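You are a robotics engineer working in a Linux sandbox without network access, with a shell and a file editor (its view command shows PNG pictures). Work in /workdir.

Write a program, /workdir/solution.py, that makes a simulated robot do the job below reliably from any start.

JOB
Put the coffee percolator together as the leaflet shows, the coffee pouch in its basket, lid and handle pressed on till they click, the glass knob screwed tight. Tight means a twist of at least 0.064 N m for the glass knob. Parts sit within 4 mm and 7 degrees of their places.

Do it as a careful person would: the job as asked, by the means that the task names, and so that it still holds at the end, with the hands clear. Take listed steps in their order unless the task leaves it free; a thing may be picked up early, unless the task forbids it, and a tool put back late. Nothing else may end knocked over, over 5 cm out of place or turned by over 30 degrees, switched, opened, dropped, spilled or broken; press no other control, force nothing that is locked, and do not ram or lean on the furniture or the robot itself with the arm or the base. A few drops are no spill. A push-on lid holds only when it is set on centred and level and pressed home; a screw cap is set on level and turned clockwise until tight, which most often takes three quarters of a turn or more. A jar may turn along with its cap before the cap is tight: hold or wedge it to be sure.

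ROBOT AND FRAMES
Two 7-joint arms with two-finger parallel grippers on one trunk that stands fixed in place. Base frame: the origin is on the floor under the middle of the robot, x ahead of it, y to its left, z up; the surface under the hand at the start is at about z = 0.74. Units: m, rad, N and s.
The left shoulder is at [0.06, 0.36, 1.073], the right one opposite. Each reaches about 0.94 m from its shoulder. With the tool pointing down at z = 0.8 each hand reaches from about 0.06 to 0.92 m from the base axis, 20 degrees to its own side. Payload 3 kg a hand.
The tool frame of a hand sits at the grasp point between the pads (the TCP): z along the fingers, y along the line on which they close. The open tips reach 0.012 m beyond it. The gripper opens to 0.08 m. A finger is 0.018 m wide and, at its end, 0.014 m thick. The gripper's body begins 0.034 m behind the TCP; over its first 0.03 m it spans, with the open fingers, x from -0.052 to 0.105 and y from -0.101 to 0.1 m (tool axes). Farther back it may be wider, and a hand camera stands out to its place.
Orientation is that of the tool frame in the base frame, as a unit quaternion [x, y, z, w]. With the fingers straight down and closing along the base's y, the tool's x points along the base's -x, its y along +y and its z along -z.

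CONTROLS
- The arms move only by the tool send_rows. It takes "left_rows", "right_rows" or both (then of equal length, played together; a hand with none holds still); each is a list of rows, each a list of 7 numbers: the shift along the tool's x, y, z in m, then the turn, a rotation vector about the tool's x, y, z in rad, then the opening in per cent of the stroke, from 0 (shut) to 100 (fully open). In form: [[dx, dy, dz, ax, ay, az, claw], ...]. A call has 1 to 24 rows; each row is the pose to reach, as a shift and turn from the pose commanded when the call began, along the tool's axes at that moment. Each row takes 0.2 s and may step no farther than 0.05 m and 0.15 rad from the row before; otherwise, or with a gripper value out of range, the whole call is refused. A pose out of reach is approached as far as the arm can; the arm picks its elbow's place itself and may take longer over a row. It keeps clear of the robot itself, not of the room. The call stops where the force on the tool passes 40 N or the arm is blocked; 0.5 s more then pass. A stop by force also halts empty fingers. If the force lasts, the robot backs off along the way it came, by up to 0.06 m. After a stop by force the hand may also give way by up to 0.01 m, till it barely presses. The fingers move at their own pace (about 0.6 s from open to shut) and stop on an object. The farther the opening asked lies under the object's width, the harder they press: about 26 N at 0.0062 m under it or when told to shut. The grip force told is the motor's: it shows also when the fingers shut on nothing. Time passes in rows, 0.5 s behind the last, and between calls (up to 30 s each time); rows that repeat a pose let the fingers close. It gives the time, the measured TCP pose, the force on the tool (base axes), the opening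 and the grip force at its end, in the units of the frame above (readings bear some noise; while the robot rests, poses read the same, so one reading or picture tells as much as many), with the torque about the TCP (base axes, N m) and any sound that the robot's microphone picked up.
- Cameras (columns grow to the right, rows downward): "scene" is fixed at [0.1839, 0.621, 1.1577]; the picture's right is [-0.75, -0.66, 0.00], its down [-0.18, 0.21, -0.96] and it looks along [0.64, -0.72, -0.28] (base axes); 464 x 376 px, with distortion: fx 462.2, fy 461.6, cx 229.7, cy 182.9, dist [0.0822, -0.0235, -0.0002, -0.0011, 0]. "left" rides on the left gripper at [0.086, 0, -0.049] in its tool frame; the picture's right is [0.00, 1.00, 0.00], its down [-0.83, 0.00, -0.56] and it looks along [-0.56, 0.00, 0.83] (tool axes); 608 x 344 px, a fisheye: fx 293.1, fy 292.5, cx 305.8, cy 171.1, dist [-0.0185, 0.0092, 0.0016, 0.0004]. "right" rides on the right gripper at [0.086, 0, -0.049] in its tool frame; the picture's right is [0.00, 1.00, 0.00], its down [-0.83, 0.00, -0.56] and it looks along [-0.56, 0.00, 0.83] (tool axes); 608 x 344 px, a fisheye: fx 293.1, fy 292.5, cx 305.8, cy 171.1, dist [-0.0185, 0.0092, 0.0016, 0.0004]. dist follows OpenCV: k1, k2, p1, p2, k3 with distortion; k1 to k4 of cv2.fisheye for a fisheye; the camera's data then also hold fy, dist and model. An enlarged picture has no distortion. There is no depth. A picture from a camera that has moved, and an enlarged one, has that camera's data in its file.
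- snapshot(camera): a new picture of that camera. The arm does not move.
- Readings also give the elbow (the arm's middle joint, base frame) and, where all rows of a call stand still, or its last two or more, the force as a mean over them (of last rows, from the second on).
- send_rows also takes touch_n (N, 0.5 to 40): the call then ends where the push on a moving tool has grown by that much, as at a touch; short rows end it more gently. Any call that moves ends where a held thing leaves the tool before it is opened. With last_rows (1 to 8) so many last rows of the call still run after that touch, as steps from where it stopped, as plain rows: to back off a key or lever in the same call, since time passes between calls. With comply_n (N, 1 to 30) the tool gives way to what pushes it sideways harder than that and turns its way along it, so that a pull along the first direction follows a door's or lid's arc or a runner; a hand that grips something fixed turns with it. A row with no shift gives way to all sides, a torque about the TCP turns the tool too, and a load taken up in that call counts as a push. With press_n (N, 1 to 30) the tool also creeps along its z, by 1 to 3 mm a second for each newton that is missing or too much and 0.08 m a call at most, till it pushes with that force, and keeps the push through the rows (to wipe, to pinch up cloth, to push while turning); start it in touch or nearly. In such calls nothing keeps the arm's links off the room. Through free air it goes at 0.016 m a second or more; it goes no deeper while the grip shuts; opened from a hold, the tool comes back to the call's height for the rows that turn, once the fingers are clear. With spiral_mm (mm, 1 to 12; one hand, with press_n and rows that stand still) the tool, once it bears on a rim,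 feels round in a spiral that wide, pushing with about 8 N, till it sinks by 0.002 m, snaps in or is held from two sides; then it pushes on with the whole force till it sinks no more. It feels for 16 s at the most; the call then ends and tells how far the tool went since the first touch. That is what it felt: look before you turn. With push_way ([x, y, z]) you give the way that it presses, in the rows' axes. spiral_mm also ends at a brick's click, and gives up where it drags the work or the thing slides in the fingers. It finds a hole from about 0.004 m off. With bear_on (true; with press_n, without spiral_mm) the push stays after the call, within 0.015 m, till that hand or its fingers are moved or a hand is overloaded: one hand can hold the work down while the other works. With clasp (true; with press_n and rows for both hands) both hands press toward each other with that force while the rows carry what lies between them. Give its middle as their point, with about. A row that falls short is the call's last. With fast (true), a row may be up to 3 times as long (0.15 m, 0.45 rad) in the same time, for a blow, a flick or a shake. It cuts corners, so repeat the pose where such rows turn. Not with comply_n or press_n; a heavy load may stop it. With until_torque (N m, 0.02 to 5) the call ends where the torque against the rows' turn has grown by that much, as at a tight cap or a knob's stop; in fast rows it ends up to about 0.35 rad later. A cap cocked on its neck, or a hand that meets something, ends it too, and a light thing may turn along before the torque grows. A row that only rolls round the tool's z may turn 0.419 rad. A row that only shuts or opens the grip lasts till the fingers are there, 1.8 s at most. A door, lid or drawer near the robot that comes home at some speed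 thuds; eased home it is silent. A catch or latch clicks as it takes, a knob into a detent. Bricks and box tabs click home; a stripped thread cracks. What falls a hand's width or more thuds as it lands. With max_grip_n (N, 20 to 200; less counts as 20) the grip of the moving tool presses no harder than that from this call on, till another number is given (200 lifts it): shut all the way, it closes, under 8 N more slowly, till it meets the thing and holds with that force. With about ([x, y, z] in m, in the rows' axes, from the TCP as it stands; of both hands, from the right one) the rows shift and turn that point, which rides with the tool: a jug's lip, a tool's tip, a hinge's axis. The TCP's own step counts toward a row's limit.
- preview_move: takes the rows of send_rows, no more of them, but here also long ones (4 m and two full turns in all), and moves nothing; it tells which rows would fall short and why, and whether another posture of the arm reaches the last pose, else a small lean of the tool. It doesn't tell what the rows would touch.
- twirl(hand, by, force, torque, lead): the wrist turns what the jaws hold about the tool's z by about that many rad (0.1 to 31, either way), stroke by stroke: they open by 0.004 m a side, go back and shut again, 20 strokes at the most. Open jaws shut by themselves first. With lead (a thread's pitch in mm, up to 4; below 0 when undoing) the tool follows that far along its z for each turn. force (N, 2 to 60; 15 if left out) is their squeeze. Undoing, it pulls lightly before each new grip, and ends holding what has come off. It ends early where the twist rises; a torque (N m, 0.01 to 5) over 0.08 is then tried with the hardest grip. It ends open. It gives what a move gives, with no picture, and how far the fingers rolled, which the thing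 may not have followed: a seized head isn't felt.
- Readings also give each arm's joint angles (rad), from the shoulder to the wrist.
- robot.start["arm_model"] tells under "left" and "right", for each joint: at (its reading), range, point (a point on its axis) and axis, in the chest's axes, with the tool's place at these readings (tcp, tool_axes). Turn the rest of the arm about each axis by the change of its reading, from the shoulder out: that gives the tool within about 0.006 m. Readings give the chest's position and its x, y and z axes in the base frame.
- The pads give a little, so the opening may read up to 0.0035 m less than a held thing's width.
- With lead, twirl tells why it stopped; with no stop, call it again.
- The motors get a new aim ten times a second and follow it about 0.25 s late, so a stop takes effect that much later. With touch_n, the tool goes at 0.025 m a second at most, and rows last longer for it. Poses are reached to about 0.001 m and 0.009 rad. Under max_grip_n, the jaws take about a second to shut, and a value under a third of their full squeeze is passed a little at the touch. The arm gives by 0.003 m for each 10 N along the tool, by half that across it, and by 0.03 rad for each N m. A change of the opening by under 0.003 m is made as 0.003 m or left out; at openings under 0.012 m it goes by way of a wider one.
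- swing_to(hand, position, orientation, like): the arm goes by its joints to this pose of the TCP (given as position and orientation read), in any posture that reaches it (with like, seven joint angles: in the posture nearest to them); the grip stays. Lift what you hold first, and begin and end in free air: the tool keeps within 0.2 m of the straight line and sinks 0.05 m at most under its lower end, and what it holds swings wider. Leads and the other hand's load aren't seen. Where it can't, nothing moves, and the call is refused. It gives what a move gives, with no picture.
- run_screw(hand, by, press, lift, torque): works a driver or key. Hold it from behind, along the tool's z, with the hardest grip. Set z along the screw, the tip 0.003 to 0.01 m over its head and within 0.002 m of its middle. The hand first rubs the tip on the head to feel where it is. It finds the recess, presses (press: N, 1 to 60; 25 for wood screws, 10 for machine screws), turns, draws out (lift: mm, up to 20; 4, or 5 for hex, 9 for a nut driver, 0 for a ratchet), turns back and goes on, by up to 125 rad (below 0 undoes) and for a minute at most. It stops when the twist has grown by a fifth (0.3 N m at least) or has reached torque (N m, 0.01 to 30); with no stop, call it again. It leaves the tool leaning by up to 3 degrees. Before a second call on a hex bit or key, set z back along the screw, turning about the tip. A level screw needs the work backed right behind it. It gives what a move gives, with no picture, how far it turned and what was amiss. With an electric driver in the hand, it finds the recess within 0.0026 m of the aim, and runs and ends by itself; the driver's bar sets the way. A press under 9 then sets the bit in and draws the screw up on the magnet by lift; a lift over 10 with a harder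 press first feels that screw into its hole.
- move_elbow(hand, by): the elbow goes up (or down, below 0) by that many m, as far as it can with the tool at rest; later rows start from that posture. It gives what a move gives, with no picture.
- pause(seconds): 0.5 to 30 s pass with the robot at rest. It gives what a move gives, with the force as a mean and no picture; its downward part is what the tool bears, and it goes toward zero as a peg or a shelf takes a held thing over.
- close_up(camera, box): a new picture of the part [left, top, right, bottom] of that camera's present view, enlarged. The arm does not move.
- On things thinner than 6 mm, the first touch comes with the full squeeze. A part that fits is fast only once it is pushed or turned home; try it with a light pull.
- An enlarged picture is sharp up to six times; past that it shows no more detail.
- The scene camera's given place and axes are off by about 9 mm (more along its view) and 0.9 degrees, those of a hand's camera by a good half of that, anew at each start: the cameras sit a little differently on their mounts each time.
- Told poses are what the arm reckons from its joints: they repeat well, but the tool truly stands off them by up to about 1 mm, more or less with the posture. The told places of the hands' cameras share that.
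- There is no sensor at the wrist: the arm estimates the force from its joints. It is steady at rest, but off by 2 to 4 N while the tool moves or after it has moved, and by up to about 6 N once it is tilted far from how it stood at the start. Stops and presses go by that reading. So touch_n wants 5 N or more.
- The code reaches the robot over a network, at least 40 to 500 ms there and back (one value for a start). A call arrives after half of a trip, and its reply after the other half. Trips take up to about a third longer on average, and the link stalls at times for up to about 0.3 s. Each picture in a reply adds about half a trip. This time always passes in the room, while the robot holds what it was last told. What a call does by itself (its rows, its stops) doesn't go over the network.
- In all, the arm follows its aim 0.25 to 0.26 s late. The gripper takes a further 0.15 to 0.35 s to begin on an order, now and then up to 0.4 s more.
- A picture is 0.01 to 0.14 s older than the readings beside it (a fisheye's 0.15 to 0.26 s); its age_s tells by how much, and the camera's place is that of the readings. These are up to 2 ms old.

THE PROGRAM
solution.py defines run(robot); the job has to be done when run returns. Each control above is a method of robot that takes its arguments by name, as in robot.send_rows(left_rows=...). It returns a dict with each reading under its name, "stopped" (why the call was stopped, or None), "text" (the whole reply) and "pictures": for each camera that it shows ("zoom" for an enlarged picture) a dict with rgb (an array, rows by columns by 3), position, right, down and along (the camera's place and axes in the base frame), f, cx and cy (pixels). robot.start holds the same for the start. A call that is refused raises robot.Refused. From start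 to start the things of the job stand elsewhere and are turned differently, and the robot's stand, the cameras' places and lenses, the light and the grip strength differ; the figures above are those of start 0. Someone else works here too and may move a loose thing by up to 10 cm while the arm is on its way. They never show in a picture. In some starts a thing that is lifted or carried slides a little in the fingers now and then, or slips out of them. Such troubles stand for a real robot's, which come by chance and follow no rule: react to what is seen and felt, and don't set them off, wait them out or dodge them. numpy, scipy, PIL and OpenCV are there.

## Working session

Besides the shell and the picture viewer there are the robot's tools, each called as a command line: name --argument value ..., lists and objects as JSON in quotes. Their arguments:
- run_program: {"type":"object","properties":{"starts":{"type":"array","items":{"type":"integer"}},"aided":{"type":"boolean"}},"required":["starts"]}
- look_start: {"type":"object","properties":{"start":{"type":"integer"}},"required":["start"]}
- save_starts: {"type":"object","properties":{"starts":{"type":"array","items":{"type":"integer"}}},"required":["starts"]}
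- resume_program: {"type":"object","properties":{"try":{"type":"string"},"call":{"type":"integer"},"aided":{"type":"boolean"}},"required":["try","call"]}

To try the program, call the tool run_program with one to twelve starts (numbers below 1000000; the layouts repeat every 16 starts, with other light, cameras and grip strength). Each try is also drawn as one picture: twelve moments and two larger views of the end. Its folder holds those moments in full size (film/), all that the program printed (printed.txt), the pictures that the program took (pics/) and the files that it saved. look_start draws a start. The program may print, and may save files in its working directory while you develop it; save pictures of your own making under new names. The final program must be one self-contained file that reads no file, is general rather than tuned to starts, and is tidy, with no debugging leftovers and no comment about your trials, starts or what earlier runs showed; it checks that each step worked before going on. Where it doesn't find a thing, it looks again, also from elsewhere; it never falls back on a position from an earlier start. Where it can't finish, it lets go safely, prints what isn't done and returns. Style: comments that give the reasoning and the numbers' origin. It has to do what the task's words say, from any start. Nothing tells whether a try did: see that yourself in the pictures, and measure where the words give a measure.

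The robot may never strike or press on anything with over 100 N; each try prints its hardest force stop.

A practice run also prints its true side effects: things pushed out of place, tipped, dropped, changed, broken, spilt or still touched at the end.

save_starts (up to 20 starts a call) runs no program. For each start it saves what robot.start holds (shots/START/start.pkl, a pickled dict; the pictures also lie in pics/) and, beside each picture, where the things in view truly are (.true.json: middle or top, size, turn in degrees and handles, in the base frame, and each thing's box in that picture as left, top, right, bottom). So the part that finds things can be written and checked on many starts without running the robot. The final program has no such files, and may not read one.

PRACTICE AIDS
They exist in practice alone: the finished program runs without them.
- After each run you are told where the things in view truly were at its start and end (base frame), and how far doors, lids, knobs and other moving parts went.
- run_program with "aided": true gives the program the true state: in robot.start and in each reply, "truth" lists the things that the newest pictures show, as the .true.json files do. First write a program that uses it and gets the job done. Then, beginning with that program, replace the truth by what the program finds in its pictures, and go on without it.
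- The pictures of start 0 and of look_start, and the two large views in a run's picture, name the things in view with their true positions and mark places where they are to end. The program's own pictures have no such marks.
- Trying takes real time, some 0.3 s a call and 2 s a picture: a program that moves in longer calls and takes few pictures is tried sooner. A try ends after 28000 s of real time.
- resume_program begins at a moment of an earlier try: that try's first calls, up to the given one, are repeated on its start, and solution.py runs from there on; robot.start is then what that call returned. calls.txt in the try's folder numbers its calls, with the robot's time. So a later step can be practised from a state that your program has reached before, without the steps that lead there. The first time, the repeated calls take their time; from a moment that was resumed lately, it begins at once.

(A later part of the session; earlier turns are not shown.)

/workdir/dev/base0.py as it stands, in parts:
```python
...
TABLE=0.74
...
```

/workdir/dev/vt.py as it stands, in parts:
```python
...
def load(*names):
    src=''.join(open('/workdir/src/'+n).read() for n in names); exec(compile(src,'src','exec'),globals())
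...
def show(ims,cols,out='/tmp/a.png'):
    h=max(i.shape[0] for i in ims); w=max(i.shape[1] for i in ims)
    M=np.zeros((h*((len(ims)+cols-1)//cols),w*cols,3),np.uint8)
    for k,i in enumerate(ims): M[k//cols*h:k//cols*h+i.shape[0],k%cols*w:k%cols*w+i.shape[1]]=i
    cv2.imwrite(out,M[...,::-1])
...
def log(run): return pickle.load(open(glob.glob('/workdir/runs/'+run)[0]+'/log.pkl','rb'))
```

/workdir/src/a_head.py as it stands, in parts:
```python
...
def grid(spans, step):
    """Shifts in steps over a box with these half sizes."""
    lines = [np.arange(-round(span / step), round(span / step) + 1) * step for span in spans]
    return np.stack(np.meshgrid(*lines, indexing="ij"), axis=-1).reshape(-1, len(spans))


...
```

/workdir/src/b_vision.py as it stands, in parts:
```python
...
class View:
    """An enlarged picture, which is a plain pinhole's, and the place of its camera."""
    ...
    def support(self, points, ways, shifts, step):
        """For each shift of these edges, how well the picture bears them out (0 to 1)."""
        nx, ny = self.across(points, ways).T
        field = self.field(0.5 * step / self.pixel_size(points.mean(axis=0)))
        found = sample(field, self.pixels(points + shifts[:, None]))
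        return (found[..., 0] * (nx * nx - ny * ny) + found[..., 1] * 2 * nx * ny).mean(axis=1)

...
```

```bash
cd /workdir && for i in 4 5 6 7 8; do echo "# e$i"; cat dev/e$i.py; done; ls runs shots/0 shots/0/pics; cat shots/0/pics/000_scene.true.json | head -c 3500
```

```text
# e4
def run(robot):
    b=Bot(robot); h='right'; b.claw[h]=0
    for k in range(14):
        b.take(robot.send_rows(right_rows=[[0,0,0.002,0,0,0,0]])); b.say(h,'lid push'); 
        if b.last[h+'_force'][2]>31: break
    b.tr('lid')
    for k in range(6):
        b.take(robot.send_rows(right_rows=[[0,0,-0.005,0,0,0,0]])); b.say(h,'lid pull'); 
    b.tr('lid'); b.tr('pot')
    h='left'
    b.move(h,[0.62,0.15,0.95],tool(0)); p,R=b.pose(h); cmd=np.array([0.62,0.15,0.95]); print(cmd,p)
    for d,n in [([0,0,-0.03],6),([0.0005,0,0],1),([0.0005,0,0],1),([0.0005,0,0],1),([-0.0005,0,0],1),([-0.0005,0,0],1),([0,0.0005,0],1),([0,0.0005,0],1),([0,-0.0005,0],1),([0,0,-0.003],3),([0,0,-0.01],3),([0,0,0],4),([0,0,0.02],3),([0,0,-0.02],20)]:
        dd=R.T@d; cmd=cmd+d
        b.take(robot.send_rows(left_rows=[[*(dd*k/n),0,0,0,100] for k in range(1,n+1)])); pp,RR=b.pose(h)
        print(d,n,1000*(pp-cmd),Rot.from_matrix(RR@tool(0).T).as_rotvec(),b.last['left_force'])
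# e5
def run(robot):
    b=Bot(robot); h='right'; b.claw[h]=0
    c,a=b.pot()
    pin=c+0.086*np.array([np.cos(a),np.sin(a)])
    R=tool(a+np.pi+np.radians(-45)-np.pi,-np.pi/2)
    b.move(h,[0.75,-0.3,0.95],R); b.move(h,[*pin,0.92],R); b.fine(h,[*pin,0.885],R,step=0.01); b.say(h); print(b.last['right_joint angles'])
    b.tr('handle'); print(pin)
    b.zoom('scene',[*pin,0.81],0.05,'pin'); b.zoom(h,[*pin,0.81],0.05,'pin'); b.snap(h,'pin')
    b.take(robot.send_rows(right_rows=[[0]*7]*4,press_n=12,spiral_mm=4,push_way=[-1,0,0])); b.say(h,'spiral'); b.tr('handle'); b.tr('pot',False)
    for k in range(25):
        b.take(robot.send_rows(right_rows=[[-0.002,0,0,0,0,0,0]])); b.say(h,'push')
        if k%3==2: b.tr('handle'); b.tr('pot',False)
        if b.last[h+'_force'][2]>31 or 'snap' in b.last['text']: break
    b.tr('handle'); b.tr('pot',False); b.zoom('scene',[*pin,0.81],0.09,'pin')
    b.save()
# e6
def run(robot):
    b=Bot(robot); h='right'; b.claw[h]=0
    def yaws(tag):
        r=b.last; ex=[l for l in r['text'].split('\n') if l.startswith(('heard','stopped'))]
        tz=[b.take(robot.pause(seconds=0.5))['right_torque'][2] for i in range(4)]
        T=b.truth
        print(tag,'z %.4f'%r['right_position'][2],'Fz',b.last['right_force'][2],'Tz %.3f %.3f'%(np.mean(tz),np.std(tz)),'knob',T['glass knob']['foot_top_z'][0],'lid',T['percolator lid']['yaw'],'pot',T['percolator pot']['yaw'], 'rel',(T['glass knob']['yaw']-T['percolator lid']['yaw'])%360, 'hand %.1f'%np.degrees(np.arctan2(-b.pose(h)[1][1,0],-b.pose(h)[1][0,0])),ex)
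    b.take(robot.snapshot(camera='scene'))
    p,R=b.pose(h)
    b.take(robot.send_rows(right_rows=[[0,0,-0.008,0,0,0,0]])); b.grip(h,0.045); b.move(h,p+[0,0,0.0],tool(1.4)); b.grip(h,0)
    yaws('regrip')
    for k in range(32):
        b.take(robot.send_rows(right_rows=[[0,0,0,0,0,0.15*j/3,0] for j in (1,2,3,3)],press_n=15)); yaws('turn')
# e7
def run(robot):
    b=Bot(robot)
    S={'left':np.array([0.06,0.36]),'right':np.array([0.06,-0.36])}
    def campose(h,C,yaw,tilt):
        R=tool(yaw,tilt); return np.array(C)-R@[0.086,0,-0.049],R
    b.move('right',[0.45,-0.45,1.06],tool(0))
    for h,ys in(('left',(0.28,0.03)),('right',(-0.2,-0.45))):
        for y in ys:
            b.move(h,*campose(h,[0.6,y,1.12],0,-0.2)); b.snap(h,'survey')
        # zoomed looks at the parts on this side
        for n,t in list(b.truth.items()):
            P=np.array(t['centre'])
            if not any(k in n for k in('perc','stem','spring','coffee','plate','knob','handle')): continue
            if (P[1]>-0.05)!=(h=='left'): continue
            d=P[:2]-S[h]; az=np.arctan2(d[1],d[0]); dist=np.linalg.norm(d); q=S[h]+d/dist*min(dist,0.76)
            b.move(h,[*q,0.99 if ('pot' in n or 'stem' in n) else 0.93],tool(az)); b.zoom(h,P,max(t['size'])*0.6+0.015,n)
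            b.move(h,[*q,0.99],tool(az))
        b.move(h,[0.45,S[h][1]*1.2,1.06],tool(0))
    P=b.at('pot')
    for h,sg in(('left',1),('right',-1)):
        d=P[:2]-S[h]; az=np.arctan2(d[1],d[0])
        if np.linalg.norm(d)>0.76: continue
        b.move(h,[*P[:2],1.06],tool(az))
        for yaw,z,sx,sy in((0,1.04,0,0.07),(0,1.04,0,-0.07),(0,0.94,0,0),(-1.4,0.98,0.03,0),(-2.8,0.94,0,0),(-2.8,1.04,0.03,0),(-1.4,1.04,0,0)):
            R=tool(az+sg*yaw); b.move(h,np.array([*P[:2],z])+R@[sx,sy,0],R); b.zoom(h,[*P[:2],0.878],0.062,'cal')
            if z>0.95: b.zoom(h,[*P[:2],0.83],0.125,'potwide')
        b.move(h,[0.45,S[h][1]*1.2,1.06],tool(0))
    b.save()
# e8
def run(robot):
    b=Bot(robot)
    def campose(h,C,yaw,tilt):
        R=tool(yaw,tilt); return np.array(C)-R@[0.086,0,-0.049],R
    b.move('right',[0.45,-0.45,1.06],tool(0))
    for h,ys in(('left',(0.27,0.04)),('right',(-0.19,-0.42))):
        for y in ys:
            b.move(h,*campose(h,[0.58,y,1.15],0,-0.2))
            r=b.take(robot.close_up(camera=h,box=[110,0,498,265])); b.keep('survey',h,r['pictures']['zoom'],r)
            b.log[-1]['all']=dict(b.truth)
        b.move(h,[0.45,0.43 if h=='left' else -0.43,1.06],tool(0))
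    b.save()
runs:
002_start0
003_start0
004_start0
005_start10
006_start26
007_start26
008_start26
009_start26
010_start26
011_start26
012_start26
013_start26
014_start26
015_start0
015_start15
015_start2
015_start6
016_start17
016_start19
016_start20
016_start21
016_start23
016_start24
016_start25
016_start27
016_start28
016_start29
016_start30
016_start31

shots/0:
pics
start.pkl

shots/0/pics:
000_left.json
000_left.png
000_left.true.json
000_right.json
000_right.png
000_right.true.json
000_scene.json
000_scene.png
000_scene.true.json
{"time_s": 0.0, "things": [{"name": "percolator pot", "centre": [0.68, -0.021, 0.809], "size": [0.196, 0.112, 0.138], "yaw": 46.0, "tilt": 0, "foot_top_z": [0.74, 0.878], "box": [210, 197, 312, 284]}, {"name": "pump stem", "centre": [0.736, 0.21, 0.811], "size": [0.052, 0.052, 0.142], "yaw": 137.0, "tilt": 0, "foot_top_z": [0.74, 0.882], "box": [133, 231, 165, 320]}, {"name": "basket spring", "centre": [0.709, 0.136, 0.749], "size": [0.016, 0.016, 0.018], "yaw": 103.0, "tilt": 0, "foot_top_z": [0.74, 0.758], "box": [188, 288, 198, 301]}, {"name": "coffee basket", "centre": [0.864, 0.112, 0.76], "size": [0.085, 0.085, 0.04], "yaw": -179.0, "tilt": 0, "foot_top_z": [0.74, 0.78], "box": [124, 241, 168, 277]}, {"name": "coffee pouch", "centre": [0.848, 0.255, 0.753], "size": [0.06, 0.06, 0.026], "yaw": 118.0, "tilt": 0, "foot_top_z": [0.74, 0.766], "box": [67, 279, 106, 309]}, {"name": "spreader plate", "centre": [0.619, -0.358, 0.748], "size": [0.087, 0.087, 0.016], "yaw": 165.0, "tilt": 0, "foot_top_z": [0.74, 0.756], "box": [348, 221, 387, 236]}, {"name": "percolator lid", "centre": [0.758, -0.317, 0.756], "size": [0.1, 0.1, 0.032], "yaw": -27.0, "tilt": 0, "foot_top_z": [0.74, 0.772], "box": [288, 207, 329, 227]}, {"name": "glass knob",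 "centre": [0.704, -0.452, 0.756], "size": [0.032, 0.032, 0.033], "yaw": 92.0, "tilt": 0, "foot_top_z": [0.74, 0.773], "box": [346, 199, 360, 212]}, {"name": "wooden handle", "centre": [0.854, -0.064, 0.753], "size": [0.026, 0.026, 0.091], "yaw": 90.0, "tilt": 89, "foot_top_z": [0.739, 0.766], "box": [193, 227, 227, 249]}]}
```

View /workdir/start0/pics/000_scene.png

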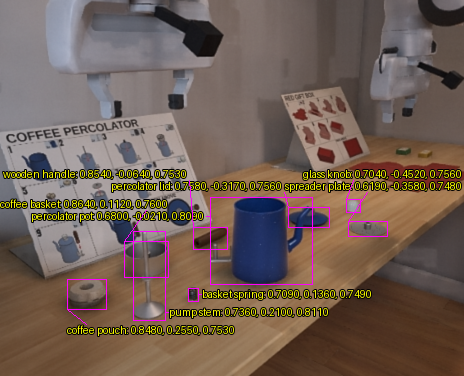

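```bash
cd /workdir && cat > /tmp/lay.py <<'E'
import json,glob,numpy as np,cv2
ims=[]
for s in range(16):
    T={}
    for f in glob.glob(f'shots/{s}/pics/*.true.json'):
        for t in json.load(open(f))['things']: T[t['name']]=t
    im=np.full((330,450,3),255,np.uint8)
    def px(p): return (int(200-p[1]*370),int(330-(p[0]-.35)*370*1.0))
    for sh in ((.06,.36),(.06,-.36)):
        cv2.circle(im,px(sh),int(.76*370),(200,200,200)); cv2.circle(im,px(sh),int(.80*370),(200,200,255))
    cv2.line(im,px((.525,1)),px((.525,-1)),(0,0,0))
    for n,t in T.items():
        c=t['centre']; a=np.radians(t['yaw']); h=np.array([np.cos(a),np.sin(a)])
        k=n.split()[-1]
        if k=='pot':
            cv2.circle(im,px(c),int(.056*370),(255,0,0),2); cv2.line(im,px(c),px(c[:2]+h*.094),(0,0,0),3); cv2.line(im,px(c),px(c[:2]-h*.098),(255,0,0),3)
        elif k=='handle': cv2.line(im,px(c[:2]-h*.045),px(c[:2]+h*.045),(0,60,120),8); cv2.circle(im,px(c[:2]+h*.045),3,(0,0,255),-1)
        else:
            cv2.circle(im,px(c),int(t['size'][0]/2*370),(0,120,0)); cv2.putText(im,k[:3],px(c),0,.4,(0,0,0))
    cv2.putText(im,str(s),(5,20),0,.7,(0,0,0)); cv2.rectangle(im,(0,0),(449,329),(0,0,0))
    ims.append(im[70:])
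    cv2.putText(ims[-1],str(s),(5,20),0,.7,(0,0,0))
cv2.imwrite('/tmp/a.png',np.vstack([np.hstack(ims[i:i+4]) for i in range(0,16,4)]))
E
python3 /tmp/lay.py
```

```text
(no output)
```

View /tmp/a.png

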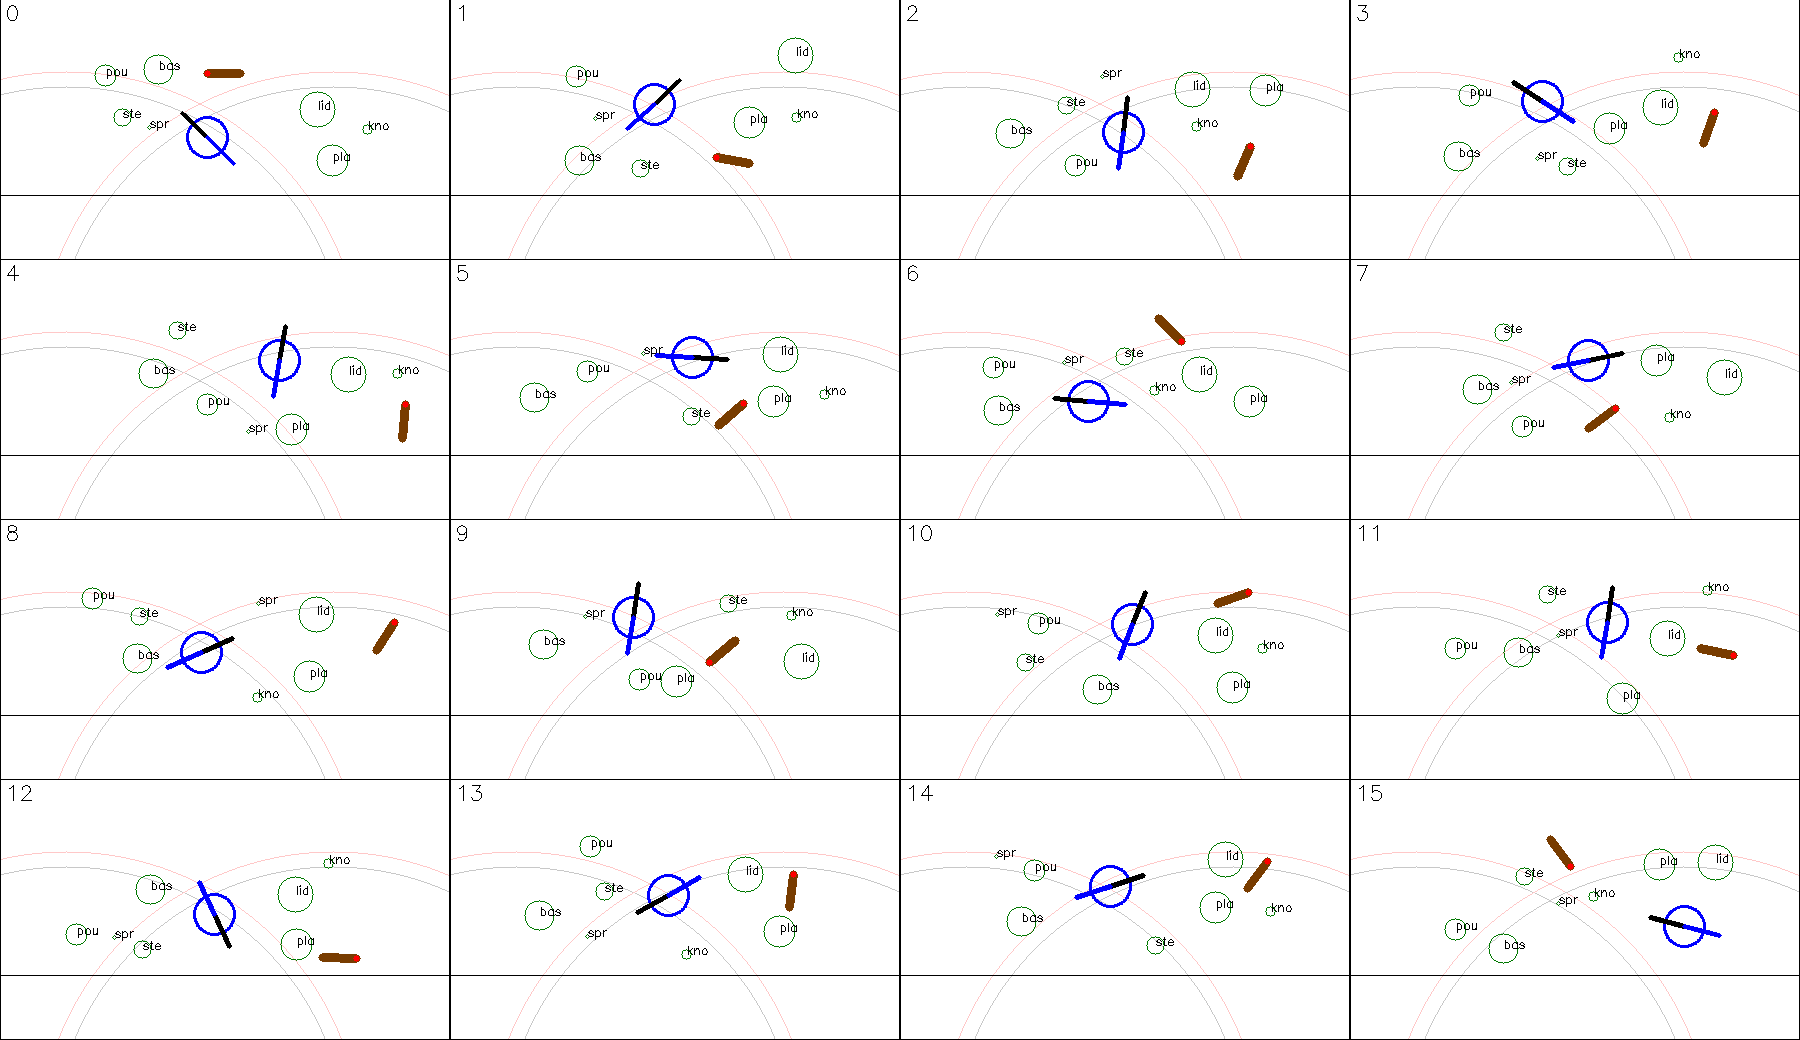

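```bash
cd /workdir && cat > /tmp/t9.py <<'E'
exec(open('/workdir/dev/vt.py').read())
L=log('015_start0')
for e in L[:4]:
    p=e['pic']; print(e['tag'],p['rgb'].shape,{k:np.round(v,5) for k,v in p.items() if k in('position','right','down','along','f','cx','cy')}, e['r'][e['cam']+'_orientation'])
ims=[]
for d in sorted(glob.glob('runs/016_*')):
    L=pickle.load(open(d+'/log.pkl','rb')); V=[View(e['pic'],np.zeros(7)) for e in L]; o=[]
    for v in V:
        y=v.eye[1]+np.linspace(-.12,.12,40); P=np.c_[0*y+.53,y,0*y+TABLE]; sh=grid((.08,0,0),.002)
        s=v.support(P,np.tile([0,1.,0],(40,1)),sh,.004); o.append('%.3f(%.2f)'%(.53+sh[s.argmax(),0],s.max()))
    print(d[-2:],*o)
    if d[-2:] in('17','23','28'):
        for v in V: ims.append(cv2.resize(v.picture['rgb'],(400,400)))
show(ims,4)
E
python3 /tmp/t9.py
```

```text
survey (344, 608, 3) {'position': array([0.5988, 0.2791, 1.1184]), 'right': array([-0.0016,  1.    ,  0.0038]), 'down': array([ 0.9218, -0.0001,  0.3877]), 'along': array([ 0.3877,  0.0041, -0.9218]), 'f': np.float64(293.1), 'cx': np.float64(305.8), 'cy': np.float64(171.1)} [-0.002, 0.995, 0.002, -0.1]
survey (344, 608, 3) {'position': array([0.5991, 0.0303, 1.1201]), 'right': array([ 0.0047,  1.    , -0.0038]), 'down': array([ 0.9221, -0.0028,  0.387 ]), 'along': array([ 0.3869, -0.0054, -0.9221]), 'f': np.float64(293.1), 'cx': np.float64(305.8), 'cy': np.float64(171.1)} [0.002, 0.995, -0.001, -0.099]
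percolator pot (608, 608, 3) {'position': array([0.6061, 0.0234, 1.0386]), 'right': array([ 0.5249,  0.8512, -0.0046]), 'down': array([ 0.7074, -0.4332,  0.5586]), 'along': array([ 0.4735, -0.2964, -0.8295]), 'f': np.float64(434.3), 'cx': np.float64(300.8), 'cy': np.float64(391.4)} [0.274, 0.962, -0.001, -0.003]
pump stem (608, 608, 3) {'position': array([0.6499, 0.2285, 1.0378]), 'right': array([ 0.2116,  0.9773, -0.0051]), 'down': array([ 0.8097, -0.1723,  0.561 ]), 'along': array([ 0.5474, -0.1228, -0.8278]), 'f': np.float64(602.9), 'cx': np.float64(295.9), 'cy': np.float64(462.0)} [0.106, 0.994, -0.004, -0.001]
17 0.528(0.92) 0.528(0.95) 0.530(0.94) 0.530(0.85)
19 0.530(0.99) 0.530(0.94) 0.532(0.98) 0.532(0.91)
20 0.530(0.80) 0.532(0.99) 0.524(0.99) 0.524(0.94)
21 0.530(0.95) 0.528(0.93) 0.532(0.90) 0.532(0.92)
23 0.530(0.88) 0.528(0.93) 0.534(0.88) 0.534(0.95)
24 0.526(0.96) 0.526(0.95) 0.532(0.99) 0.532(0.99)
25 0.530(0.98) 0.530(0.95) 0.532(0.92) 0.532(0.94)
27 0.528(0.97) 0.530(0.96) 0.532(0.91) 0.532(0.97)
28 0.528(0.98) 0.528(1.00) 0.528(1.00) 0.528(0.93)
29 0.532(1.00) 0.532(0.99) 0.526(0.92) 0.526(0.87)
30 0.528(0.96) 0.532(0.97) 0.524(1.00) 0.524(0.97)
31 0.532(0.97) 0.532(0.99) 0.540(0.95) 0.542(0.89)
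```

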